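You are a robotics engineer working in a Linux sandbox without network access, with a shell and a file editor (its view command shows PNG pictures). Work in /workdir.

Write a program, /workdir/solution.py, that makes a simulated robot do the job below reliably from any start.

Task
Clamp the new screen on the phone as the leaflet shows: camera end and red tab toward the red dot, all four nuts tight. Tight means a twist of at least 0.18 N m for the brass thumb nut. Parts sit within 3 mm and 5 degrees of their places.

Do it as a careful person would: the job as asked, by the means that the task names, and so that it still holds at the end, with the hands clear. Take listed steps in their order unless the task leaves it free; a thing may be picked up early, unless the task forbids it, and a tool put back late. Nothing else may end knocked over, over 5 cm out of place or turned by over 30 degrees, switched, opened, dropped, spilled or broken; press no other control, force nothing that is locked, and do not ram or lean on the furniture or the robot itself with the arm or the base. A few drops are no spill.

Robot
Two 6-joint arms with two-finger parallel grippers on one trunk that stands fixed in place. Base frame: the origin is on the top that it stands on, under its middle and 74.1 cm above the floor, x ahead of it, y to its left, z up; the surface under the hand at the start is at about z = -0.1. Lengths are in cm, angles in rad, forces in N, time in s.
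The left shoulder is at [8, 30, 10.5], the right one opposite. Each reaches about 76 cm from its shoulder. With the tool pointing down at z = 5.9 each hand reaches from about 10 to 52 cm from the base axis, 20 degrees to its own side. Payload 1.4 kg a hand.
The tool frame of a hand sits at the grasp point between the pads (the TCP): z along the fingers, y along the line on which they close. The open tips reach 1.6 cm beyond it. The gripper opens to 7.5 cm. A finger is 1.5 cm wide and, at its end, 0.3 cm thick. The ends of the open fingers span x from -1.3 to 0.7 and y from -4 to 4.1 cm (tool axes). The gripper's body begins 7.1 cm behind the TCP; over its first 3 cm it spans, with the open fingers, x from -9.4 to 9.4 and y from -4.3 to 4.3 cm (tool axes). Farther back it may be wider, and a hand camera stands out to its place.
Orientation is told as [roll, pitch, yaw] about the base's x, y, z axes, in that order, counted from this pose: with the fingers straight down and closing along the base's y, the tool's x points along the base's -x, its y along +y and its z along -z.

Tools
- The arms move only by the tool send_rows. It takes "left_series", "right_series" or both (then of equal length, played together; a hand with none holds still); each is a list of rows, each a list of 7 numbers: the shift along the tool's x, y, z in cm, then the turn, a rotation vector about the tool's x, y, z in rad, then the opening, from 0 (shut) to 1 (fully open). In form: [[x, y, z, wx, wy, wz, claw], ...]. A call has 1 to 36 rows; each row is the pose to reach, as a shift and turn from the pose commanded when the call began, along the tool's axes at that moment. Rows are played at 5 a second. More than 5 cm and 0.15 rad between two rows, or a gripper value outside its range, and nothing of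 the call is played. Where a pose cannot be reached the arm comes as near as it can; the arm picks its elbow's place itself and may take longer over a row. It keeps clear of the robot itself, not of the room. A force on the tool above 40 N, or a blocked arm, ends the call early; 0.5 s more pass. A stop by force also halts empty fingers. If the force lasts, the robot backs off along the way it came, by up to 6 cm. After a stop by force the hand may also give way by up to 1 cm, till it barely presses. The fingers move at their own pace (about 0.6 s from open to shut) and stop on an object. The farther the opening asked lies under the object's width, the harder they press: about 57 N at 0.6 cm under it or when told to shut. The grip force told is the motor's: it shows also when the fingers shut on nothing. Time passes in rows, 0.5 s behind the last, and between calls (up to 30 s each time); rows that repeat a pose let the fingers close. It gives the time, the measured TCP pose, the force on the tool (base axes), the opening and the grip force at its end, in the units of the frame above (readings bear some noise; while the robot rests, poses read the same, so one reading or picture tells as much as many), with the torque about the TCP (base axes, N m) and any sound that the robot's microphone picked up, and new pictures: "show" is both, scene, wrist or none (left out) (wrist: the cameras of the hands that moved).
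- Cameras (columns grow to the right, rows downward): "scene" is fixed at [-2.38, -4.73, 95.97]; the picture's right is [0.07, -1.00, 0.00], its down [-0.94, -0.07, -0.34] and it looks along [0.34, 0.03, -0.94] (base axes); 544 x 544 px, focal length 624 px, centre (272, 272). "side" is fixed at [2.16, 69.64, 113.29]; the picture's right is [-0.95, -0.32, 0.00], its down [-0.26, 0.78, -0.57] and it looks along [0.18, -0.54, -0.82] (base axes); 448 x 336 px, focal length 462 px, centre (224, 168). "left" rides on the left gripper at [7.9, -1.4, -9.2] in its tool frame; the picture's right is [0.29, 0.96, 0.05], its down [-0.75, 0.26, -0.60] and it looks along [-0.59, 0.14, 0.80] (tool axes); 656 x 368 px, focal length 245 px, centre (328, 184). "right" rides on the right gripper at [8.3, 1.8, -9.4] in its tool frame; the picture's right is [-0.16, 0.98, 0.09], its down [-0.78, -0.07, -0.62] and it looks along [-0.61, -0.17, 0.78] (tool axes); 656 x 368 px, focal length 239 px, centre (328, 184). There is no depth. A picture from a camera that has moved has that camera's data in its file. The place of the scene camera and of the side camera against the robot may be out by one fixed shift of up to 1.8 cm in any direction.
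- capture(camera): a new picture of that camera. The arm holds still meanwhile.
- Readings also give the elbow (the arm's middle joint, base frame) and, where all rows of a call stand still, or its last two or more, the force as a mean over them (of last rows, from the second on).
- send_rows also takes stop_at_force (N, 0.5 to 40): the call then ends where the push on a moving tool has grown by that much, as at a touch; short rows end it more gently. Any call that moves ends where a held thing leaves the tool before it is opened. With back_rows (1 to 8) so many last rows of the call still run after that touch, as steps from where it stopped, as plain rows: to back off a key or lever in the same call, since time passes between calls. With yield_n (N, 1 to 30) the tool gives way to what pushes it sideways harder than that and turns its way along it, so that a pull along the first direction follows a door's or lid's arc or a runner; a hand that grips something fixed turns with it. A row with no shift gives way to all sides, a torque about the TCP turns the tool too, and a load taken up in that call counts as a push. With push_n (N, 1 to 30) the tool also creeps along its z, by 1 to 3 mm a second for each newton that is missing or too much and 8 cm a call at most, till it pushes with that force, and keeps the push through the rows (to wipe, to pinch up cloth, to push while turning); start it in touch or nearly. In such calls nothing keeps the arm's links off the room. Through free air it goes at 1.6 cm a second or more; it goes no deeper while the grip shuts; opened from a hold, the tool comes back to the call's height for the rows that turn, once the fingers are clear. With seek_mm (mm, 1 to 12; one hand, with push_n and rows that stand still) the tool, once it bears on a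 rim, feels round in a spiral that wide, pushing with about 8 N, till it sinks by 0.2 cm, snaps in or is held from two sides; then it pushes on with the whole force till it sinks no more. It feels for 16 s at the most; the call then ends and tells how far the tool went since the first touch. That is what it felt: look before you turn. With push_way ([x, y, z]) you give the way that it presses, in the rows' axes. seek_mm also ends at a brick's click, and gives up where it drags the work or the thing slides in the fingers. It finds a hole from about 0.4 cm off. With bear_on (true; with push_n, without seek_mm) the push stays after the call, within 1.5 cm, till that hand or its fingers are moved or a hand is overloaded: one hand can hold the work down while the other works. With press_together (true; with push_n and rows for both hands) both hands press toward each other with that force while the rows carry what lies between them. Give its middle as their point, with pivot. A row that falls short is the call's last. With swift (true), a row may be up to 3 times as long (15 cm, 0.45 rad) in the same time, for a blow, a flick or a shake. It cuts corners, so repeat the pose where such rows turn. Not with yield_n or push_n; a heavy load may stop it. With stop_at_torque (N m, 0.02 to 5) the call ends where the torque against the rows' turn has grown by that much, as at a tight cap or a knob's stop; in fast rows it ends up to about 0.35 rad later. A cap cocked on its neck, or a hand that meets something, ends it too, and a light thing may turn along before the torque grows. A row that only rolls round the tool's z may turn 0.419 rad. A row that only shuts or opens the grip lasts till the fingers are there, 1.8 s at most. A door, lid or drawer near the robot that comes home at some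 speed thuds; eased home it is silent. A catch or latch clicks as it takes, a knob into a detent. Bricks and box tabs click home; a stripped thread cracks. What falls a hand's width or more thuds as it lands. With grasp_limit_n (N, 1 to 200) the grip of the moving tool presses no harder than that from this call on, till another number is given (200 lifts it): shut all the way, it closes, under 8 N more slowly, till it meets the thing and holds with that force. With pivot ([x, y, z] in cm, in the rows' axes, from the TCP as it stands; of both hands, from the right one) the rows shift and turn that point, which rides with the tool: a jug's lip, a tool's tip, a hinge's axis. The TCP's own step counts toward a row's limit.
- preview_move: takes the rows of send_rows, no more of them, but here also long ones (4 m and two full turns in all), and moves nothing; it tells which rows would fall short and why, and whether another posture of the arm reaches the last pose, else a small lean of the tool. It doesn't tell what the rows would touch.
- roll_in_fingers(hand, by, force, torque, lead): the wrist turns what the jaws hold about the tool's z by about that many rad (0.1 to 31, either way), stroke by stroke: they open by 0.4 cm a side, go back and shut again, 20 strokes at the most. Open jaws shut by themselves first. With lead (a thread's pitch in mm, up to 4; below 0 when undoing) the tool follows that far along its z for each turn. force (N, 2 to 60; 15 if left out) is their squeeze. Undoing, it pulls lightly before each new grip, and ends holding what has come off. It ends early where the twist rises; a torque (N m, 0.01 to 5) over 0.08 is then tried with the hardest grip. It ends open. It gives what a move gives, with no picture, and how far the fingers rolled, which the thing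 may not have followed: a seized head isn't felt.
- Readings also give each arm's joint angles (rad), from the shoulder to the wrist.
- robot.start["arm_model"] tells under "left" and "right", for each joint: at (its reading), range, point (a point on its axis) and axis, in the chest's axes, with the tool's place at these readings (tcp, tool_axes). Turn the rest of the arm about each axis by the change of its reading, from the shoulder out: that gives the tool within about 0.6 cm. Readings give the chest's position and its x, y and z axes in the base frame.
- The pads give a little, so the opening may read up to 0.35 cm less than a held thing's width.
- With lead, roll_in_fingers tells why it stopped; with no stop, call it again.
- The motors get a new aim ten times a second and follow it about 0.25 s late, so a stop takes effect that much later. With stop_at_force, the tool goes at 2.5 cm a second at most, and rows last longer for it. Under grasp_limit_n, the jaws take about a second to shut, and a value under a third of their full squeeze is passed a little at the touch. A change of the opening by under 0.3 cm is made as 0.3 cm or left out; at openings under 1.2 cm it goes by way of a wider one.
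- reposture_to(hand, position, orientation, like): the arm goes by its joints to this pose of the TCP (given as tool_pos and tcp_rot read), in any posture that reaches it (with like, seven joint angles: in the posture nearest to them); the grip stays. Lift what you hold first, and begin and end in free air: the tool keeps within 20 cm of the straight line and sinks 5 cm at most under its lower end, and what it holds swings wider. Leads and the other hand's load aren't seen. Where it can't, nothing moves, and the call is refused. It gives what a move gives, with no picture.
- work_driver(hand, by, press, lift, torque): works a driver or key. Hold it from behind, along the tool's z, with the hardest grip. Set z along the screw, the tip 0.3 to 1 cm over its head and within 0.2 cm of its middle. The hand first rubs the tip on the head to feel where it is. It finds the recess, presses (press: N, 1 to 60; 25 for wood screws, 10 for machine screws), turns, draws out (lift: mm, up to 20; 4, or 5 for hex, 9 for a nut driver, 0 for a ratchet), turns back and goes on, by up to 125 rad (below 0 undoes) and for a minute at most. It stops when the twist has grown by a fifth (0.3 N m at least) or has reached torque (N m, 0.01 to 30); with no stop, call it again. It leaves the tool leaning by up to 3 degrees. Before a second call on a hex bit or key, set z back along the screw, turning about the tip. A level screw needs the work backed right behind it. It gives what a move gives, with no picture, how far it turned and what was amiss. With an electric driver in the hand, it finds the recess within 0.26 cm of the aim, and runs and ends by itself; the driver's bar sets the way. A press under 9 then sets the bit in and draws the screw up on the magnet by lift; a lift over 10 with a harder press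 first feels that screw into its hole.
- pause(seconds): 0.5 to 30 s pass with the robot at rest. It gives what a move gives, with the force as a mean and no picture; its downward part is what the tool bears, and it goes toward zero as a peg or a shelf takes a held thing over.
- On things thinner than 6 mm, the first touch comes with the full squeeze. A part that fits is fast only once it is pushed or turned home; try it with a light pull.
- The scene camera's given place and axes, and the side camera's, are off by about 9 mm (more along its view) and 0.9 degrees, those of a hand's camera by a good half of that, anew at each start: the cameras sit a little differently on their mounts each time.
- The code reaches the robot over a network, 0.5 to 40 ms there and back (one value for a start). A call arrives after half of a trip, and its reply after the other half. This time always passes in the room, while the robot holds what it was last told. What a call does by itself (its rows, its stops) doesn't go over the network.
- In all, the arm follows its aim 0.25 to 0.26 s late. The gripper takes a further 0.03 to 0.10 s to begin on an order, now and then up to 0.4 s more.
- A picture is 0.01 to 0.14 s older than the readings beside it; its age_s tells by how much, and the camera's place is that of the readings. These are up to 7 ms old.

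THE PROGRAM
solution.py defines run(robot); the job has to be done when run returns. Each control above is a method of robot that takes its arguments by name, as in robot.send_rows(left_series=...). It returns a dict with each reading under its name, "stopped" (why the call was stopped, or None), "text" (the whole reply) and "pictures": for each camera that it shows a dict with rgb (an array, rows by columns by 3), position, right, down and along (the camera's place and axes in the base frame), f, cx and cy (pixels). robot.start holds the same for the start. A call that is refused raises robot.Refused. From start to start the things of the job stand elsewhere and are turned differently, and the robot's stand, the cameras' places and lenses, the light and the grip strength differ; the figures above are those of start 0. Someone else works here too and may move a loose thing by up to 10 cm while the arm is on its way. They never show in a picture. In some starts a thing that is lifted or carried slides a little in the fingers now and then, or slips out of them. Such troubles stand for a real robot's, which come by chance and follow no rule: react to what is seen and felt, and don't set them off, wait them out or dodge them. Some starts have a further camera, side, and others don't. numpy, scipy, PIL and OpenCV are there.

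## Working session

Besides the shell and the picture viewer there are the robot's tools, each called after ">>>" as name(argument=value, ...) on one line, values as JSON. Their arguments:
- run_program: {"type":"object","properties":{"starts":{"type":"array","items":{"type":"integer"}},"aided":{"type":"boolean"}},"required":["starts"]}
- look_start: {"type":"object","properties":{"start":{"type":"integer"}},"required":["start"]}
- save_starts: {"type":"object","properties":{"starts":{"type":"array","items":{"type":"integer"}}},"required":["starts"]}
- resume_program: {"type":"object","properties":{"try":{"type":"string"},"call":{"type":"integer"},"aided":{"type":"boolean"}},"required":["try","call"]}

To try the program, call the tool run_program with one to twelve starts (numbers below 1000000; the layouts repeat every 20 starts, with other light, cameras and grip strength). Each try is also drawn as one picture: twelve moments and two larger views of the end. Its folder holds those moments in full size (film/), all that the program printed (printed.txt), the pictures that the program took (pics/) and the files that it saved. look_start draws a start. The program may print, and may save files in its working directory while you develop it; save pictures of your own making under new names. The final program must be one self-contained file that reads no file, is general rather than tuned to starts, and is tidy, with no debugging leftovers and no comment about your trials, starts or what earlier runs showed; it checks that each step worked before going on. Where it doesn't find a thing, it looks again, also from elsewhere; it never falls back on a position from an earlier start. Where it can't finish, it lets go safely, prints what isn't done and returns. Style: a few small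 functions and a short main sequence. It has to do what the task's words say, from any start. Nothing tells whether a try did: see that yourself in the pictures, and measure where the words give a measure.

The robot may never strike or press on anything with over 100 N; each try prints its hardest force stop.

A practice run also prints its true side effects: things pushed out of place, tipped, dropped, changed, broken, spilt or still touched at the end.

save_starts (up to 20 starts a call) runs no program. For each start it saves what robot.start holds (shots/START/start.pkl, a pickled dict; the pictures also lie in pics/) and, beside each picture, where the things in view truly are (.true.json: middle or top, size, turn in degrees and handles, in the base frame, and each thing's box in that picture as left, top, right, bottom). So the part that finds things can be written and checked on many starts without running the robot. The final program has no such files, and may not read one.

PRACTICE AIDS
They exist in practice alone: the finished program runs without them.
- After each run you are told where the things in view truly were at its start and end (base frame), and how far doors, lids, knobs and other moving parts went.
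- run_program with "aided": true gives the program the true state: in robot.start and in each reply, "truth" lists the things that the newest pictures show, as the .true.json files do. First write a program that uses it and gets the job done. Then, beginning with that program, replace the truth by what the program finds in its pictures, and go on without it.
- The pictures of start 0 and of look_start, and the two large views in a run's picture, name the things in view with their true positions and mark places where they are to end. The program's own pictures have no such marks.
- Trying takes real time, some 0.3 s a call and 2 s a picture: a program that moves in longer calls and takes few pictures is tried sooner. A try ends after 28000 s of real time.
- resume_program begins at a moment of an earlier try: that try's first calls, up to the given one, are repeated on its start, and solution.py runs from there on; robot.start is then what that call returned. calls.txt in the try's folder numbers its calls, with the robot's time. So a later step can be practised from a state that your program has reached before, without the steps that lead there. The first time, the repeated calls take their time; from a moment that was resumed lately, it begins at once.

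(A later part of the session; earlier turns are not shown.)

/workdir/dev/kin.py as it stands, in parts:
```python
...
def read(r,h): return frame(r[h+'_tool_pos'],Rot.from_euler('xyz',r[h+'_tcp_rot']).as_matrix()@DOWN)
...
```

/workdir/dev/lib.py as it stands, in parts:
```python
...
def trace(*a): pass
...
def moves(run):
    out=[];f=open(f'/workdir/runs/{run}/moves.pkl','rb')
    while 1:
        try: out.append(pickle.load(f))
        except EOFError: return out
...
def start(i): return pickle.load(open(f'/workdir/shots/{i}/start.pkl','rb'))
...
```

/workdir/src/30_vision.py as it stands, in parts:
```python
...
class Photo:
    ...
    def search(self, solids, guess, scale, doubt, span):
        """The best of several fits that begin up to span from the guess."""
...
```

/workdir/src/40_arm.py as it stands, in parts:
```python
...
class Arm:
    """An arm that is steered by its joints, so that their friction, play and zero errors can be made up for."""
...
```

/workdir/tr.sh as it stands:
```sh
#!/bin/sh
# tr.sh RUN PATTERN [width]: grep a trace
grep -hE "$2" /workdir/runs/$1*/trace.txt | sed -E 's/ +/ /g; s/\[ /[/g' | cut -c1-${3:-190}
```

```bash
cd /workdir && ./tr.sh 029_start60 'mv|bench' 150 | awk -F'[][ ]' '($2>=332 && $2<=342)||($2>=391 && $2<=395)||($2>=437&&$2<=441)||($2>=486&&$2<=494)'; echo; ./tr.sh 029_start44 'mv|bench' 150 | awk -F'[][ ]' '($2>=588 && $2<=601)||($2>=609 && $2<=620)'
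```

```text
[332 439s] mv r [61.63 -18.19 4.68] lag [-11 112 -207 108 -26 -19] F [2.5, 1.4, 0.8] w 3.68 0.2 
[334 441s] mv r [62.01 -18.58 3.09] lag [-12 -26 33 -31 -22 -17] F [4.7, 0.9, 0.6] w 3.68 0.0 
[335 442s] mv r [62.45 -18.5 3.06] lag [-11 -8 50 -23 15 11] F [-2.6, -0.2, 0.9] w 3.68 0.1 
[336 443s] mv r [62.4 -18.44 3.2 ] lag [-13 -42 97 -69 18 14] F [-2.7, -1.0, 0.0] w 3.68 0.0 
[336 443s] bench 1.018 1.558
[338 444s] mv r [62.09 -18.78 1.77] lag [-8 -58 47 -49 22 18] F [8.6, 0.1, -0.3] w 3.68 0.1 
[339 446s] mv r [62.78 -18.84 2.97] lag [10 -55 89 -53 15 19] F [-3.7, -0.4, -0.7] w 3.7 0.4 
[340 447s] mv r [62.61 -18.64 2.47] lag [11 -36 30 -19 -13 11] F [-2.3, -0.2, -1.4] w 3.68 0.1 
[341 448s] mv r [62.38 -18.62 2.4 ] lag [12 -35 28 7 -17 -17] F [4.9, 0.5, 0.8] w 3.68 0.1 
[342 450s] mv r [62.41 -18.67 3.55] lag [7 -14 52 -26 -10 -8] F [2.5, -0.5, 1.2] w 0.37 0.0 
[391 544s] mv r [61.04 -16.63 4.06] lag [-9 -43 22 -26 -17 -19] F [8.6, 2.4, 0.6] w 3.96 0.1 
[393 546s] mv r [60.71 -16.79 2.14] lag [-11 -35 16 -20 -15 -15] F [7.7, 2.7, 0.7] w 3.96 0.2 
[394 547s] mv r [60.8 -17.14 2.07] lag [-6 20 18 -26 15 14] F [-0.7, 0.6, 1.7] w 3.96 0.0 
[395 548s] mv r [60.93 -17.02 2.13] lag [9 26 22 -27 17 19] F [1.2, -0.2, 2.6] w 3.96 0.1 
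[395 548s] bench 0.867 0.466
[437 626s] mv r [61.64 -17.4 4.46] lag [-12 59 -79 43 -26 -23] F [0.4, 0.8, 2.0] w 3.75 0.1 
[439 628s] mv r [62.14 -18.51 2.68] lag [-7 60 -78 37 -21 -15] F [-2.3, -0.7, -0.1] w 3.75 0.1 
[440 629s] mv r [62.38 -18.03 2.69] lag [5 -47 92 -65 17 13] F [-0.3, 0.1, -1.1] w 3.75 0.0 
[441 630s] mv r [62.53 -18.39 2.74] lag [-3 -45 59 -52 20 19] F [-0.3, -0.1, -0.2] w 3.75 0.0 
[441 630s] bench 0.809 1.076
[486 718s] mv r [60.59 -16.43 2.92] lag [-10 -42 16 -17 -15 -16] F [8.1, 3.2, 0.8] w 3.91 0.0 
[488 720s] mv r [60.42 -16.83 2.08] lag [-10 -39 16 -24 -16 -16] F [7.5, 2.7, -0.9] w 3.91 0.0 
[489 721s] mv r [60.65 -16.74 2.06] lag [-10 21 18 -26 -16 -17] F [2.2, 1.1, 1.7] w 3.91 0.0 
[490 722s] mv r [60.57 -16.65 1.82] lag [-10 26 13 -18 -10 -14] F [-0.3, 0.8, 2.0] w 3.91 0.0 
[491 723s] mv r [60.62 -16.62 1.87] lag [-11 34 12 -18 16 11] F [0.9, 0.2, 1.1] w 3.91 0.0 
[492 724s] mv r [60.58 -16.73 1.18] lag [-11 30 -12 15 16 13] F [-7.8, -1.4, 0.8] w 3.91 0.0 
[493 725s] mv r [60.54 -16.76 1.11] lag [-10 31 24 -31 15 15] F [0.5, -0.6, 4.8] w 3.89 0.0 
[494 726s] mv r [60.51 -16.76 1.09] lag [-11 33 37 -48 16 16] F [-0.3, 0.4, 7.9] w 3.89 0.0 
[494 726s] bench -0.25 -0.586

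[588 737s] mv l [28.74 -17.44 4.79] lag [6 14 36 -32 12 13] F [-1.8, 3.0, 1.6] w 3.71 0.0 
[590 739s] mv l [28.72 -17.34 2.29] lag [5 -13 64 -40 12 16] F [-4.6, 7.5, -1.2] w 3.71 0.0 
[591 740s] mv l [29.08 -17.89 3.15] lag [5 -36 113 -54 12 12] F [-0.7, 2.0, 0.2] w 3.71 0.0 
[592 741s] mv l [28.73 -17.3 2.08] lag [6 -45 14 -9 13 -13] F [-1.3, 1.1, -1.6] w 3.71 0.0 
[593 742s] mv l [28.7 -17.25 2.08] lag [6 9 18 -7 14 -17] F [-2.6, 5.4, -0.1] w 3.71 0.0 
[594 743s] mv l [28.68 -17.2 2.04] lag [6 -22 47 -31 13 -19] F [-1.5, 3.5, -0.7] w 3.71 0.1 
[594 743s] bench 0.44 0.843
[596 744s] mv l [28.54 -17.55 1.54] lag [7 -40 28 -20 12 9] F [3.7, -4.8, 0.4] w 3.71 0.0 
[597 746s] mv l [28.36 -17.24 1.74] lag [7 -48 33 -7 13 10] F [1.8, -1.1, -1.0] w 3.71 0.0 
[598 747s] mv l [28.32 -17.11 1.71] lag [8 -48 31 -31 13 11] F [0.4, 0.2, -2.0] w 3.71 0.0 
[599 748s] mv l [28.47 -17.41 1.9 ] lag [9 -47 37 -37 13 8] F [0.3, 0.3, -0.8] w 3.71 0.1 
[600 750s] mv l [28.48 -17.56 2.59] lag [5 -10 26 -20 11 7] F [1.1, -3.0, 3.7] w 0.31 0.1 
[601 751s] mv l [28.37 -17.18 4.2 ] lag [0 -59 42 -28 -7 11] F [5.1, -7.4, 1.1] w 0.0 40.9 
[609 772s] mv l [32.93 -12.44 4.19] lag [8 -4 44 -30 -15 -19] F [-0.7, 2.2, -0.3] w 3.91 0.1 
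[611 774s] mv l [32.67 -12.11 2.51] lag [7 14 17 -16 -18 -18] F [1.0, -2.2, 1.4] w 3.91 0.0 
[612 775s] mv l [32.71 -12.3 2.73] lag [8 13 20 -2 -16 13] F [1.1, -1.7, 2.0] w 3.91 0.1 
[613 776s] mv l [32.67 -12.13 2.73] lag [8 -24 55 -31 11 17] F [0.8, -0.6, 0.4] w 3.91 0.1 
[613 776s] bench 1.056 1.529
[615 777s] mv l [32.67 -12.28 2.57] lag [7 18 43 -31 11 10] F [-0.3, 1.0, 1.1] w 3.91 0.2 
[616 778s] mv l [32.75 -12.24 1.54] lag [-7 -4 57 -32 10 -15] F [-3.7, 6.0, -0.6] w 3.91 0.1 
[617 779s] mv l [32.77 -12.26 1.4 ] lag [-7 -48 75 -43 10 -13] F [2.7, -5.5, 0.3] w 3.91 0.0 
[618 780s] mv l [32.76 -12.24 1.34] lag [-7 -58 50 -28 10 12] F [0.0, 0.2, -0.8] w 3.91 0.0 
[619 782s] mv l [32.89 -12.46 2.64] lag [-6 -10 54 -36 10 7] F [-3.3, 6.7, -1.0] w 0.1 0.1 
[620 783s] mv l [32.97 -12.32 4.56] lag [4 -50 34 -11 6 -14] F [4.0, -8.3, 0.9] w 0.07 0.1 
```

```bash
cd /workdir && cat > /tmp/t5.py <<'E'
exec(open('/workdir/dev/lib.py').read())
R=[]
for run in sorted(glob.glob('runs/02[6-9]*')):
    try: M=moves(run[5:])
    except Exception as e: continue
    for m in M:
        if len(m)>6: R.append((run[5:],m[0],m[3],m[2]-m[3],norm(m[4]),np.linalg.svd(m[6][1]*np.array([1,1,1,15,15,15])[:,None])[1][-1]))
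J=np.array([r[2] for r in R]);L=np.array([r[3] for r in R])*1e3;F=np.array([r[4] for r in R]);S=np.array([r[5] for r in R])
a=Arm(type('R',(),dict(start=start(0)))(),'left');print(a.zero,a.lowest,a.highest);print(a.points,a.axes,a.tool)
for lo in np.arange(0,3.2,.15):
    k=(J[:,2]>=lo)&(J[:,2]<lo+.15)
    if k.sum(): print('elbow %.2f'%lo,k.sum(),'sv %.1f'%np.median(S[k]),'elbow lag 50/90/99',np.percentile(abs(L[k,2]),[50,90,99]).round(),'shoulder',np.percentile(abs(L[k,1]),[50,90,99]).round())
for r in R:
    if r[0]=='029_start60' and r[1] in (332,336,394,440,490) or r[0]=='029_start44' and r[1] in (591,613): print(r)
E
python3 /tmp/t5.py; grep -E '^(332|336|337|591) ' runs/029_start60/calls.txt | cut -c1-400
```

```text
[0.013 0.438 1.34  1.373 1.554 0.019] [-2.558 -1.511  0.06  -1.511  0.06  -2.034] [2.994 2.034 3.029 1.511 3.082 2.034]
[[ 6.   30.    6.41]
 [ 8.   29.97 10.5 ]
 [19.19 29.82 34.41]
 [44.4  29.49 35.26]
 [48.28 29.44 27.82]
 [44.3  29.43 24.33]] [[ 0.     0.    -1.   ]
 [ 0.013  1.     0.   ]
 [ 0.013  1.     0.   ]
 [ 0.013  1.     0.   ]
 [ 1.    -0.013 -0.009]
 [ 0.009  0.017  1.   ]] [[-1.    -0.006 -0.009 39.78 ]
 [-0.006  1.    -0.017 29.19 ]
 [ 0.009 -0.017 -1.    11.27 ]
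 [ 0.     0.     0.     1.   ]]
elbow 0.15 5 sv 0.2 elbow lag 50/90/99 [ 92. 115. 126.] shoulder [45. 55. 60.]
elbow 0.30 33 sv 0.8 elbow lag 50/90/99 [ 45. 188. 342.] shoulder [ 34.  99. 187.]
elbow 0.45 48 sv 1.5 elbow lag 50/90/99 [ 33.  61. 136.] shoulder [27. 54. 89.]
elbow 0.60 194 sv 2.4 elbow lag 50/90/99 [ 14.  36. 133.] shoulder [24. 40. 62.]
elbow 0.75 301 sv 3.1 elbow lag 50/90/99 [15. 34. 91.] shoulder [25. 37. 71.]
elbow 0.90 399 sv 3.9 elbow lag 50/90/99 [16. 28. 37.] shoulder [27. 40. 46.]
elbow 1.05 511 sv 4.5 elbow lag 50/90/99 [16. 28. 39.] shoulder [25. 39. 43.]
elbow 1.20 900 sv 5.2 elbow lag 50/90/99 [16. 30. 42.] shoulder [25. 39. 55.]
elbow 1.35 1069 sv 5.7 elbow lag 50/90/99 [16. 27. 37.] shoulder [24. 35. 50.]
elbow 1.50 1724 sv 6.3 elbow lag 50/90/99 [16. 29. 49.] shoulder [22. 36. 60.]
elbow 1.65 2743 sv 7.1 elbow lag 50/90/99 [16. 25. 36.] shoulder [20. 33. 55.]
elbow 1.80 2825 sv 7.6 elbow lag 50/90/99 [16. 25. 37.] shoulder [19. 30. 45.]
elbow 1.95 3721 sv 7.9 elbow lag 50/90/99 [15. 25. 36.] shoulder [18. 29. 54.]
elbow 2.10 1687 sv 8.3 elbow lag 50/90/99 [15. 25. 41.] shoulder [16. 28. 40.]
elbow 2.25 1162 sv 7.8 elbow lag 50/90/99 [15. 26. 43.] shoulder [13. 25. 38.]
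elbow 2.40 529 sv 7.1 elbow lag 50/90/99 [17. 29. 38.] shoulder [12. 24. 38.]
elbow 2.55 125 sv 6.8 elbow lag 50/90/99 [18. 35. 38.] shoulder [13. 25. 35.]
elbow 2.70 7 sv 6.1 elbow lag 50/90/99 [15. 29. 30.] shoulder [ 7. 20. 22.]
('029_start44', 591, array([1.016, 1.167, 0.407, 1.5  , 1.542, 1.796]), array([ 0.005, -0.036,  0.113, -0.054,  0.012,  0.012]), np.float64(2.1283796653792764), np.float64(0.9151011554182664))
('029_start44', 613, array([ 1.065,  1.137,  0.479,  1.491,  1.542, -1.307]), array([ 0.008, -0.024,  0.055, -0.031,  0.011,  0.017]), np.float64(1.0770329614269007), np.float64(1.3226905988958415))
('029_start60', 332, array([ 0.135,  1.171,  0.352,  1.201,  1.003, -0.984]), array([-0.011,  0.112, -0.207,  0.108, -0.026, -0.019]), np.float64(2.9748949561287032), np.float64(0.5851662294022274))
('029_start60', 336, array([ 0.126,  1.233,  0.291,  1.197,  0.993, -1.   ]), array([-0.013, -0.042,  0.097, -0.069,  0.018,  0.014]), np.float64(2.879236009777594), np.float64(0.266376922704813))
('029_start60', 394, array([ 0.189,  0.824,  1.139,  0.535,  1.204, -0.54 ]), array([-0.006,  0.02 ,  0.018, -0.026,  0.015,  0.014]), np.float64(1.9339079605813716), np.float64(4.083153184298758))
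('029_start60', 440, array([ 0.132,  1.27 ,  0.232,  1.219,  0.991, -0.998]), array([ 0.005, -0.047,  0.092, -0.065,  0.017,  0.013]), np.float64(1.14455231422596), np.float64(0.039331603548117426))
('029_start60', 490, array([ 0.25 ,  0.752,  1.296,  0.355,  1.469, -0.162]), array([-0.01 ,  0.026,  0.013, -0.018, -0.01 , -0.014]), np.float64(2.1748563170931545), np.float64(4.743703698555922))
332 439.4 s send_rows
336 443.2 s send_rows
337 443.3 s capture
591 933.6 s send_rows
```

```bash
cd /workdir && cat > /tmp/t6.py <<'E'
exec(open('/workdir/dev/lib.py').read())
R=[]
for run in sorted(glob.glob('runs/02[6-9]*')):
    try: M={m[0]:m for m in moves(run[5:])}
    except: continue
    for l in open(run+'/trace.txt'):
        if ' bench ' in l:
            n=int(l[1:].split()[0]);R.append((M[n][4][2],float(l.split()[-2]),M[n][3][2],run[5:],n))
print(len(R),np.percentile([r[0] for r in R],[1,5,10,50,90]),np.percentile([r[1] for r in R],[1,5,10,50,90,95]))
for r in sorted(R)[:22]: print(np.round(r[:3],2),r[3:])
print()
for r in sorted(R,key=lambda r:-r[1])[:14]: print(np.round(r[:3],2),r[3:])
E
python3 /tmp/t6.py
```

```text
269 [-0.36  2.14  4.58  8.4  12.52] [-0.769 -0.268 -0.229 -0.08   0.189  0.629]
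[-1.6   0.04  0.84] ('026_start0', 408)
[-1.1   0.46  0.79] ('026_start4', 352)
[-0.7   0.44  0.47] ('029_start44', 594)
[-0.2   0.81  0.28] ('029_start60', 441)
[0.   1.02 0.29] ('029_start60', 336)
[ 0.4  -0.04  0.99] ('029_start54', 160)
[0.4  1.06 0.48] ('029_start44', 613)
[ 0.9  -0.13  0.99] ('029_start60', 155)
[0.9  0.15 0.63] ('028_start62', 648)
[1.   0.22 1.19] ('026_start0', 378)
[ 1.3  -0.35  1.04] ('027_start45', 184)
[1.5  0.39 0.96] ('028_start67', 170)
[ 1.6  -0.44  1.01] ('028_start62', 515)
[1.9  1.41 1.22] ('029_start56', 478)
[ 2.5  -0.4   0.72] ('029_start44', 667)
[2.6  0.87 1.14] ('029_start60', 395)
[ 2.7  -0.38  0.62] ('026_start0', 441)
[2.9  0.58 1.03] ('026_start0', 341)
[3.2  0.12 0.88] ('028_start62', 547)
[ 3.4  -0.08  1.18] ('029_start49', 149)
[3.9  0.01 1.31] ('027_start42', 225)
[ 4.1  -1.26  1.78] ('029_start56', 187)

[10.7   1.44  1.76] ('028_start65', 233)
[1.9  1.41 1.22] ('029_start56', 478)
[7.8  1.4  1.93] ('028_start63', 266)
[10.5   1.3   1.98] ('028_start65', 251)
[6.6  1.27 0.83] ('028_start65', 268)
[0.4  1.06 0.48] ('029_start44', 613)
[0.   1.02 0.29] ('029_start60', 336)
[8.2  0.93 1.3 ] ('029_start56', 500)
[2.6  0.87 1.14] ('029_start60', 395)
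[-0.2   0.81  0.28] ('029_start60', 441)
[10.2   0.73  2.29] ('029_start56', 783)
[11.3   0.7   2.31] ('029_start56', 703)
[11.7   0.68  2.33] ('029_start56', 637)
[11.1   0.66  2.34] ('029_start56', 563)
```

```bash
cd /workdir && cat > dev/slips.py <<'E'
import re,sys,glob
for run in sorted(sum((glob.glob(f'runs/{p}*') for p in sys.argv[1:]),[])):
    kind=None;L=open(run+'/trace.txt').read().splitlines();k=0
    for i,l in enumerate(L):
        if 'PLAN' in l: kind=l.split('PLAN ')[1].split()[0]
        if ' down ' in l: k+=1
        if 'screw_down' in l: kind=None
        if kind and 'left the tool' in l and 'DROP' not in l:
            print(run[5:],kind,'pick#',k,l[:12],re.search(r'row \d+',l).group(0));
            for m in L[i-3:i]: print('     ',m[:150])
E
python3 dev/slips.py 025 026 027 028 029
```

```text
026_start4 screen pick# 2 [58 91s]   m row 13
      [55 86s]   mv l [26.58 33.95  2.14] lag [  5  11   9 -10  -4  -7] F [0.8, -0.3, 0.2] w 5.43 10.5 
      [56 87s]   mv l [26.33 33.98  4.89] lag [  2 -18 -19  14   0   1] F [0.2, 0.1, -2.9] w 5.43 10.9 
      [57 87s]   held 0.908 99 [  0.09  -0.08  -0.11 -10.52  -1.35  -2.25] 5.864 [([27.0, 33.9, 3.6], 164.0, 0)]
026_start4 screen pick# 2 [59 91s] TRO row 13
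      right_tool_pos: [32.11, -35.31, 12.06]
      right_tcp_rot: [-0.01, -0.103, -0.206]
      right_ft_force: [0.6, -1.0, 
027_start41 phone pick# 2 [52 92s]   m row 6
      [49 88s]   mv l [16.27 -8.57  1.67] lag [ 6 14 -4  5 -9  9] F [-0.3, 3.7, 0.8] w 6.05 16.0 
      [50 89s]   mv l [16.22 -8.33  3.67] lag [ -1 -39 -16  13  -1  -1] F [0.3, -2.2, -3.7] w 6.05 16.1 
      [51 89s]   held 0.762 322 [ 0.63 -0.22  0.35  2.69  0.85  0.42] 5.926 [([15.8, -8.7, 1.9], -166.0, 1)]
027_start41 phone pick# 2 [52 92s] TRO row 6
      right_tool_pos: [30.89, -35.33, 11.73]
      right_tcp_rot: [-0.044, -0.042, -0.182]
      right_ft_force: [-0.4, 0.9, -
027_start41 phone pick# 3 [72 131s]    row 11
      [69 126s]   mv l [16.2  -9.06  1.7 ] lag [ 6 14 10 10 -9  8] F [0.1, -0.5, 1.9] w 6.05 16.6 
      [70 127s]   mv l [16.31 -8.74  3.55] lag [  5 -38 -23  20   2   2] F [-0.3, 0.5, -3.2] w 6.05 17.0 
      [71 127s]   held 0.754 319 [-0.31 -0.23 -0.14  4.88  1.09  3.31] 5.926 [([15.9, -9.1, 1.7], -166.0, 1)]
027_start41 phone pick# 3 [72 131s] TR row 11
      right_tool_pos: [30.89, -35.32, 11.72]
      right_tcp_rot: [-0.044, -0.042, -0.182]
      right_ft_force: [-0.8, 0
027_start46 screen pick# 2 [59 86s]   m row 11
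      [56 81s]   mv l [32.68 30.64  2.1 ] lag [  6 -15 -10  10  -9  -8] F [-2.4, 1.2, 0.2] w 6.27 10.8 
      [57 82s]   mv l [32.62 30.66  4.41] lag [  0 -23 -27  34  -1   0] F [-1.0, 0.5, -2.7] w 6.27 11.1 
      [58 82s]   held 0.971 114 [-0.59  0.1  -0.66  1.09  1.07 -3.91] 5.918 [([33.2, 30.2, 3.4], 170.0, 0)]
027_start46 screen pick# 2 [59 86s] TRO row 11
      right_tool_pos: [30.01, -35.0, 11.73]
      right_tcp_rot: [-0.016, 0.007, -0.174]
      right_ft_force: [0.0, -0.2, -1.
027_start50 phone pick# 1 [32 59s]   m row 4
      [30 56s]   mv r [29.16 11.75  3.37] lag [ 11 -29 -13  -5  10  10] F [-0.6, -1.3, -1.8] w 7.5 0.1 
      [30 56s]   down [ 0.71 -3.72  1.85 18.66  5.43 -2.75]
      [31 57s]   mv r [29.23 11.75  3.48] lag [  7 -14  -6  -7   7   9] F [0.9, 2.9, 0.2] w 6.21 17.5 
027_start50 phone pick# 1 [32 59s] TRO row 4
      right_tool_pos: [29.14, 13.16, 7.61]
      right_tcp_rot: [0.082, -0.061, -0.29]
      right_ft_force: [0.8, 0.1, 0.7
027_start51 nut pick# 10 [346 438s]   row 5
      [343 434s]   mv r [ 35.64 -22.44   0.72] lag [ -4 -15  -9   7   9  -5] F [-1.8, 0.8, -0.1] w 2.48 21.7 
      [344 436s]   mv r [ 35.31 -22.49   3.1 ] lag [ -1 -27 -23  18   1   0] F [0.2, -0.1, -3.3] w 2.48 22.0 
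      [345 436s]   held 0.679 33 [-0.04 -0.02  0.   -0.03 -0.6   0.  ] 2.36 [([36.0, -22.9, 2.2], -82.0, 1)]
027_start51 nut pick# 10 [346 438s] T row 5
      right_tool_pos: [35.89, -22.16, 9.86]
      right_tcp_rot: [-0.033, 0.004, 0.468]
      right_ft_force: [0.0, -0.2,
027_start51 nut pick# 15 [690 1000s]  row 13
      [687 995s]   mv r [ 30.16 -36.73   0.61] lag [ -7 -14  -8  -7   9  -9] F [0.7, 0.5, 0.0] w 2.39 23.0 
      [688 996s]   mv r [ 29.84 -36.53   3.21] lag [ -3 -20 -24  17   0  -2] F [-1.4, -0.5, -2.9] w 2.39 22.9 
      [689 996s]   held 0.612 31 [ 0.23  0.11  0.   -0.09 -0.39 -0.  ] 2.275 [([30.4, -36.8, 2.4], 180.0, 1)]
027_start51 nut pick# 15 [690 1000s]  row 13
      right_tool_pos: [28.21, -29.78, 10.63]
      right_tcp_rot: [-0.03, -0.035, 0.305]
      right_ft_force: [0.1, -0.3, 
027_start52 nut pick# 13 [433 570s]   row 1
      [430 568s]   mv r [ 46.   -29.32   1.42] lag [-12 -14   9  11 -10  -5] F [4.2, -0.4, 3.2] w 2.38 22.0 
      [431 570s]   mv r [ 46.02 -28.74   3.28] lag [-14 -39 -18  28   1   0] F [-1.5, -1.4, -2.8] w 2.01 0.1 
      [432 570s]   held 0.0 0 [-0.   -0.01 -0.    0.   -0.    0.  ] 2.025 [([45.0, -29.5, 0.6], -147.0, 36)]
027_start52 nut pick# 13 [433 570s] T row 1
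      right_tool_pos: [45.27, -28.88, 3.34]
      right_tcp_rot: [-0.03, 0.04, 0.065]
      right_ft_force: [-0.3, -0.7, 
028_start67 screen pick# 2 [59 92s]   m row 4
      [57 89s]   mv l [31.18 30.73  2.13] lag [  8 -31  20 -19 -14 -17] F [4.4, 0.4, 0.3] w 7.49 0.1 
      [57 89s]   down [  0.21  -0.14  -1.44   4.04 -15.07   0.53]
      [58 90s]   mv l [31.14 30.76  2.1 ] lag [  8 -11   4  -5  -9  -8] F [2.0, 0.4, -0.3] w 6.0 12.6 
028_start67 screen pick# 2 [59 92s] TRO row 4
      [57 89s]   down [  0.21  -0.14  -1.44   4.04 -15.07   0.53]
      [58 90s]   mv l [31.14 30.76  2.1 ] lag [  8 -11   4  -5  -9  -8] F [2.0, 0.4, -0.3] w 6.0 12.6 
      [59 92s]   mv l [30.87 30.81  4.8 ] lag [0 0 0 0 0 0] F [0.2, -0.4, 0.3] w 4.3 0.1 [('stopped', 'stopped in row 4 (left hand): the held thing left the
028_start67 screen pick# 3 [82 126s]    row 10
      [79 121s]   mv l [31.21 30.94  2.22] lag [  7  15   9 -10   9  -7] F [-0.2, -0.4, 2.1] w 6.02 8.7 
      [80 122s]   mv l [31.12 31.02  4.82] lag [  3 -26 -16  18   0   1] F [-0.6, -0.4, -3.0] w 6.02 8.9 
      [81 122s]   held 0.96 117 [ 0.51  0.07 -0.06 -0.37 10.   -2.66] 5.893 [([32.0, 30.2, 3.7], 179.0, 1)]
028_start67 screen pick# 3 [82 126s] TR row 10
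      [80 122s]   mv l [31.12 31.02  4.82] lag [  3 -26 -16  18   0   1] F [-0.6, -0.4, -3.0] w 6.02 8.9 
      [81 122s]   held 0.96 117 [ 0.51  0.07 -0.06 -0.37 10.   -2.66] 5.893 [([32.0, 30.2, 3.7], 179.0, 1)]
      [82 126s]   mv l [30.32 10.82 10.17] lag [0 0 0 0 0 0] F [0.9, 0.3, -0.2] w 3.19 0.0 [('stopped', 'stopped in row 10 (left hand): the held thing left 
028_start67 screen pick# 4 [98 150s]    row 4
      [96 147s]   mv l [30.1  16.62  1.98] lag [ 12  33  30 -46  18  18] F [0.7, 1.3, 8.8] w 7.44 0.1 
      [96 147s]   down [-1.97 -1.87  3.43  5.42 -7.96 -3.9 ]
      [97 149s]   mv l [30.18 16.54  1.86] lag [ 7 14  7 -2 12  7] F [0.4, -0.3, 2.3] w 5.98 13.3 
028_start67 screen pick# 4 [98 150s] TR row 4
      [96 147s]   down [-1.97 -1.87  3.43  5.42 -7.96 -3.9 ]
      [97 149s]   mv l [30.18 16.54  1.86] lag [ 7 14  7 -2 12  7] F [0.4, -0.3, 2.3] w 5.98 13.3 
      [98 150s]   mv l [30.1  16.63  4.02] lag [0 0 0 0 0 0] F [0.6, -0.6, -2.2] w 5.02 0.0 [('stopped', 'stopped in row 4 (left hand): the held thing left 
028_start68 screen pick# 2 [55 87s]   m row 13
      [52 82s]   mv l [28.33 22.69  2.41] lag [ 4 12  7  5 29  3] F [0.0, -0.4, -0.5] w 5.61 8.3 
      [53 83s]   mv l [28.07 22.58  5.18] lag [ -6 -15 -21  17   1  -1] F [-0.5, -0.1, -2.7] w 5.59 8.0 
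      [54 83s]   held 0.949 97 [-0.11  0.15  0.08  0.15 -2.08  0.83] 5.867 [([28.1, 22.5, 4.2], -164.0, 0)]
028_start68 screen pick# 2 [55 87s] TRO row 13
      [53 83s]   mv l [28.07 22.58  5.18] lag [ -6 -15 -21  17   1  -1] F [-0.5, -0.1, -2.7] w 5.59 8.0 
      [54 83s]   held 0.949 97 [-0.11  0.15  0.08  0.15 -2.08  0.83] 5.867 [([28.1, 22.5, 4.2], -164.0, 0)]
      [55 87s]   mv l [29.3   5.01 10.54] lag [0 0 0 0 0 0] F [0.6, 0.4, -0.2] w 3.67 0.1 [('stopped', 'stopped in row 13 (left hand): the held thing left t
029_start44 screen pick# 2 [66 95s]   m row 8
      [64 92s]   mv l [26.05 33.97  4.99] lag [  1 -18 -22  16   0   1] F [-0.2, 0.7, -1.8] w 5.47 5.9 
      [65 92s]   held 0.94 106 [ -0.36   0.12   0.09 -11.35  -1.37  -1.7 ] 5.921 [([27.0, 33.9, 3.5], 164.0, 1)]
      [65 92s]   detour -0.477 1.5 [array([33.47, 35.44, 10.41])]
029_start44 screen pick# 2 [66 95s] TRO row 8
      [65 92s]   held 0.94 106 [ -0.36   0.12   0.09 -11.35  -1.37  -1.7 ] 5.921 [([27.0, 33.9, 3.5], 164.0, 1)]
      [65 92s]   detour -0.477 1.5 [array([33.47, 35.44, 10.41])]
      [66 95s]   mv l [31.78 32.39 10.18] lag [0 0 0 0 0 0] F [0.2, 0.2, -0.3] w 2.65 0.0 [('stopped', 'stopped in row 8 (left hand): the held thing left th
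029_start54 screen pick# 2 [58 87s]   m row 6
      [55 83s]   mv l [25.67 33.86  2.33] lag [-6 11  8 -8  9 -7] F [-0.2, -0.6, 1.6] w 5.61 13.5 
      [56 84s]   mv l [25.49 33.89  4.98] lag [  3 -17 -24  23   0   1] F [0.0, -0.5, -3.0] w 5.61 12.6 
      [57 84s]   held 0.929 102 [ -4.    -0.02  -1.43  -1.73 -31.05  -3.46] 5.854 [([26.6, 33.6, 3.6], -180.0, 1)]
029_start54 screen pick# 2 [58 87s] TRO row 6
      [56 84s]   mv l [25.49 33.89  4.98] lag [  3 -17 -24  23   0   1] F [0.0, -0.5, -3.0] w 5.61 12.6 
      [57 84s]   held 0.929 102 [ -4.    -0.02  -1.43  -1.73 -31.05  -3.46] 5.854 [([26.6, 33.6, 3.6], -180.0, 1)]
      [58 87s]   mv l [25.37 30.63 10.65] lag [0 0 0 0 0 0] F [0.3, -0.4, 0.0] w 3.48 0.0 [('stopped', 'stopped in row 6 (left hand): the held thing left th
029_start54 nut pick# 14 [487 608s]   row 6
      [484 604s]   mv r [ 23.11 -21.8    0.9 ] lag [  2 -14  -9 -10 -11   2] F [2.0, -0.2, -0.4] w 2.16 24.9 
      [485 605s]   mv r [ 22.82 -21.97   3.58] lag [  2 -20 -22  14   1   2] F [0.1, 0.0, -2.3] w 2.16 24.9 
      [486 605s]   held 0.65 38 [-1.16  0.09 -0.   -0.04 -0.46  0.  ] 2.255 [([23.2, -22.0, 2.6], -91.0, 0)]
029_start54 nut pick# 14 [487 608s] T row 6
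      [485 605s]   mv r [ 22.82 -21.97   3.58] lag [  2 -20 -22  14   1   2] F [0.1, 0.0, -2.3] w 2.16 24.9 
      [486 605s]   held 0.65 38 [-1.16  0.09 -0.   -0.04 -0.46  0.  ] 2.255 [([23.2, -22.0, 2.6], -91.0, 0)]
      [487 608s]   mv r [ 23.28 -20.15   9.97] lag [0 0 0 0 0 0] F [-0.4, -0.3, -0.4] w 0.0 30.3 [('stopped', 'stopped in row 6 (right hand): the held thing
029_start55 screen pick# 2 [58 92s]   m row 20
      [55 86s]   mv l [21.21 30.21  2.51] lag [ -6  -7  -9  16  38 -12] F [0.6, 0.4, -0.1] w 5.52 13.5 
      [56 88s]   mv l [21.06 30.22  5.23] lag [ -3  -9 -26  23  -4   1] F [-1.2, 1.2, -2.3] w 5.52 13.2 
      [57 88s]   held 0.946 113 [-0.01  0.    0.31 -5.38  9.93  1.52] 5.844 [([19.9, 30.0, 3.7], -159.0, 1)]
029_start55 screen pick# 2 [58 92s] TRO row 20
      [56 88s]   mv l [21.06 30.22  5.23] lag [ -3  -9 -26  23  -4   1] F [-1.2, 1.2, -2.3] w 5.52 13.2 
      [57 88s]   held 0.946 113 [-0.01  0.    0.31 -5.38  9.93  1.52] 5.844 [([19.9, 30.0, 3.7], -159.0, 1)]
      [58 92s]   mv l [21.33 -0.8   6.22] lag [0 0 0 0 0 0] F [0.6, -1.7, 1.4] w 3.76 0.0 [('stopped', 'stopped in row 20 (left hand): the held thing left t
029_start58 nut pick# 11 [338 435s]   row 6
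      [335 431s]   mv r [ 36.   -13.5    1.59] lag [  6  15  -9   7 -10  -8] F [-2.4, -1.0, 0.5] w 2.37 21.8 
      [336 433s]   mv r [ 35.76 -13.69   3.65] lag [  1 -28 -32  29   0   0] F [0.6, -0.1, -2.6] w 2.37 22.1 
      [337 433s]   held 0.916 42 [ 0.43 -0.05  0.    0.09  0.25 -0.  ] 2.329 [([35.6, -14.0, 2.8], -7.0, 1)]
029_start58 nut pick# 11 [338 435s] T row 6
      [336 433s]   mv r [ 35.76 -13.69   3.65] lag [  1 -28 -32  29   0   0] F [0.6, -0.1, -2.6] w 2.37 22.1 
      [337 433s]   held 0.916 42 [ 0.43 -0.05  0.    0.09  0.25 -0.  ] 2.329 [([35.6, -14.0, 2.8], -7.0, 1)]
      [338 435s]   mv r [ 35.2  -12.58  10.47] lag [0 0 0 0 0 0] F [0.3, -0.5, -0.1] w 0.0 0.0 [('stopped', 'stopped in row 6 (right hand): the held thing l
```

```bash
cd /workdir && cat > /tmp/t7.py <<'E'
import re,sys,glob,numpy as np,collections
N=collections.Counter()
for run in sorted(glob.glob('runs/02[6-9]*')):
    for l in open(run+'/trace.txt'):
        if 'PLAN' in l: kind=l.split('PLAN ')[1].split()[0];k=0
        if '  held ' in l:
            k+=1;N[kind]+=k==1
            v=np.array([float(x) for x in re.search(r'\d \[(.*?)\]',l).group(1).split()]);sh=float(l.split('held')[1].split()[0])
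            if sh>.25 and (np.linalg.norm(v[:3])>1.6 or np.linalg.norm(v[3:])>40) and not (kind=='pad' and k==1): print(run[5:],kind,k,l[:12],sh,v)
print(N)
E
python3 /tmp/t7.py
```

```text
026_start4 pad 2 [100 147s]   0.745 [  0.27   0.08  -2.39 -47.06 -30.74  -1.82]
026_start9 screen 1 [81 132s]    0.826 [ -1.82   0.15   0.03  -1.32 -14.9    4.  ]
027_start41 phone 3 [106 191s]   0.993 [-6.5000e-01 -1.0000e-02 -1.8000e-01  1.0200e+00  1.3044e+02 -2.5000e-01]
027_start41 screen 1 [133 228s]   0.904 [ -1.62   0.17   0.05  -1.38 -17.82   0.95]
027_start42 screen 3 [63 96s]   h 0.863 [  0.23   0.89   2.06  -6.92 -32.29  10.87]
027_start42 screen 4 [70 103s]    0.89 [  0.13  -0.79  -1.81  10.69  52.42 -10.97]
027_start46 screen 1 [79 115s]    0.96 [ 2.000e-01  1.300e-01 -4.000e-02  4.334e+01 -3.068e+01  3.066e+01]
027_start46 screen 4 [91 128s]    0.879 [ -0.74   0.6    1.4   -7.45 -37.08  11.71]
027_start46 screen 6 [101 137s]   0.866 [ -0.36   0.41   0.64 -12.73 -43.27   3.88]
027_start46 screen 1 [162 206s]   0.881 [ -1.15   0.33   0.48 107.4  -73.93   3.88]
027_start46 screen 1 [180 235s]   0.694 [ -1.69  -0.13  -0.08  -9.23  -3.03 -10.15]
027_start46 sleeve 4 [402 546s]   0.358 [ 1.6  -0.32  0.    0.2   1.02  0.  ]
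027_start48 phone 4 [49 75s]   h 0.993 [ 6.1000e-01 -3.0000e-02  7.9000e-01 -2.5300e+00 -1.3123e+02  1.1100e+00]
027_start48 phone 6 [66 92s]   h 0.987 [ 4.2000e-01 -1.0000e-02  5.7000e-01  2.3700e+00 -1.1128e+02 -1.5100e+00]
027_start48 phone 8 [84 109s]    0.423 [-11.75   0.13   0.05  10.16  14.16 -24.31]
027_start48 phone 9 [86 112s]    0.556 [  7.1    0.1   -0.94 -17.19  55.38  23.36]
027_start48 phone 10 [100 126s]   0.961 [ 4.5500e+00 -1.0000e-01  1.1300e+00  3.4000e+00 -1.1021e+02  3.5200e+00]
027_start51 pad 2 [93 142s]    0.69 [ 1.55  0.35 -0.89 20.78 -1.45  3.59]
027_start51 nut 5 [478 633s]   0.453 [ 2.34  0.54  0.   -0.16  0.08  0.  ]
027_start51 nut 6 [611 866s]   0.358 [-1.7   0.02 -0.    0.03 -0.27  0.  ]
027_start52 phone 2 [53 90s]   h 0.982 [-0.21 -0.03 -3.84 -1.64 25.98 -2.28]
027_start52 nut 1 [361 473s]   0.738 [ 1.64  0.17  0.    0.   -0.    0.  ]
027_start57 screen 1 [52 84s]   h 0.924 [-3.05e+00 -4.00e-02  8.00e-02  1.00e-02 -2.43e+01 -2.86e+00]
028_start62 lying 1 [290 381s]   0.635 [-1.7  -0.04  0.    0.01 -0.93 -0.01]
028_start68 pad 2 [102 151s]   0.866 [ 9.000e-02 -1.300e-01 -2.640e+00 -6.232e+01 -8.600e-01 -4.000e-02]
028_start71 screen 2 [58 101s]    0.865 [ 0.05  0.09 -5.05  1.23 28.65 -3.04]
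029_start44 phone 4 [41 66s]   h 0.991 [ -0.8   -0.    -0.87  -0.87 117.85  -1.81]
029_start44 screen 1 [105 149s]   0.709 [-4.31  0.68 -3.05 -2.32 42.38  7.57]
029_start44 screen 3 [109 152s]   0.675 [ -0.33   1.2    1.97 -23.32  14.01 -10.44]
029_start44 screen 4 [123 165s]   0.717 [  3.87  -0.63  -0.43   6.89 -45.76 -12.5 ]
029_start54 screen 1 [57 84s]   h 0.929 [-4.000e+00 -2.000e-02 -1.430e+00 -1.730e+00 -3.105e+01 -3.460e+00]
029_start54 screen 1 [73 106s]    0.958 [ -4.1   -0.04  -1.31  -8.24 -35.51  -4.53]
029_start54 screen 3 [77 114s]    0.93 [  1.09   1.19   2.07 -10.29 -23.09  11.49]
029_start55 screen 1 [73 116s]    0.709 [ -3.4   -1.9  -18.93 -47.26  54.1  -72.9 ]
029_start55 screen 1 [93 144s]    0.765 [  1.     0.54   1.78  -3.39 -10.71   1.7 ]
029_start55 pad 2 [120 174s]   0.85 [ 1.7   0.02 -0.25  0.06 11.66 -0.48]
Counter({'sleeve': 156, 'nut': 111, 'screen': 48, 'phone': 39, 'pad': 31, 'plate': 23, 'lying': 6, 'upturned': 2})
```

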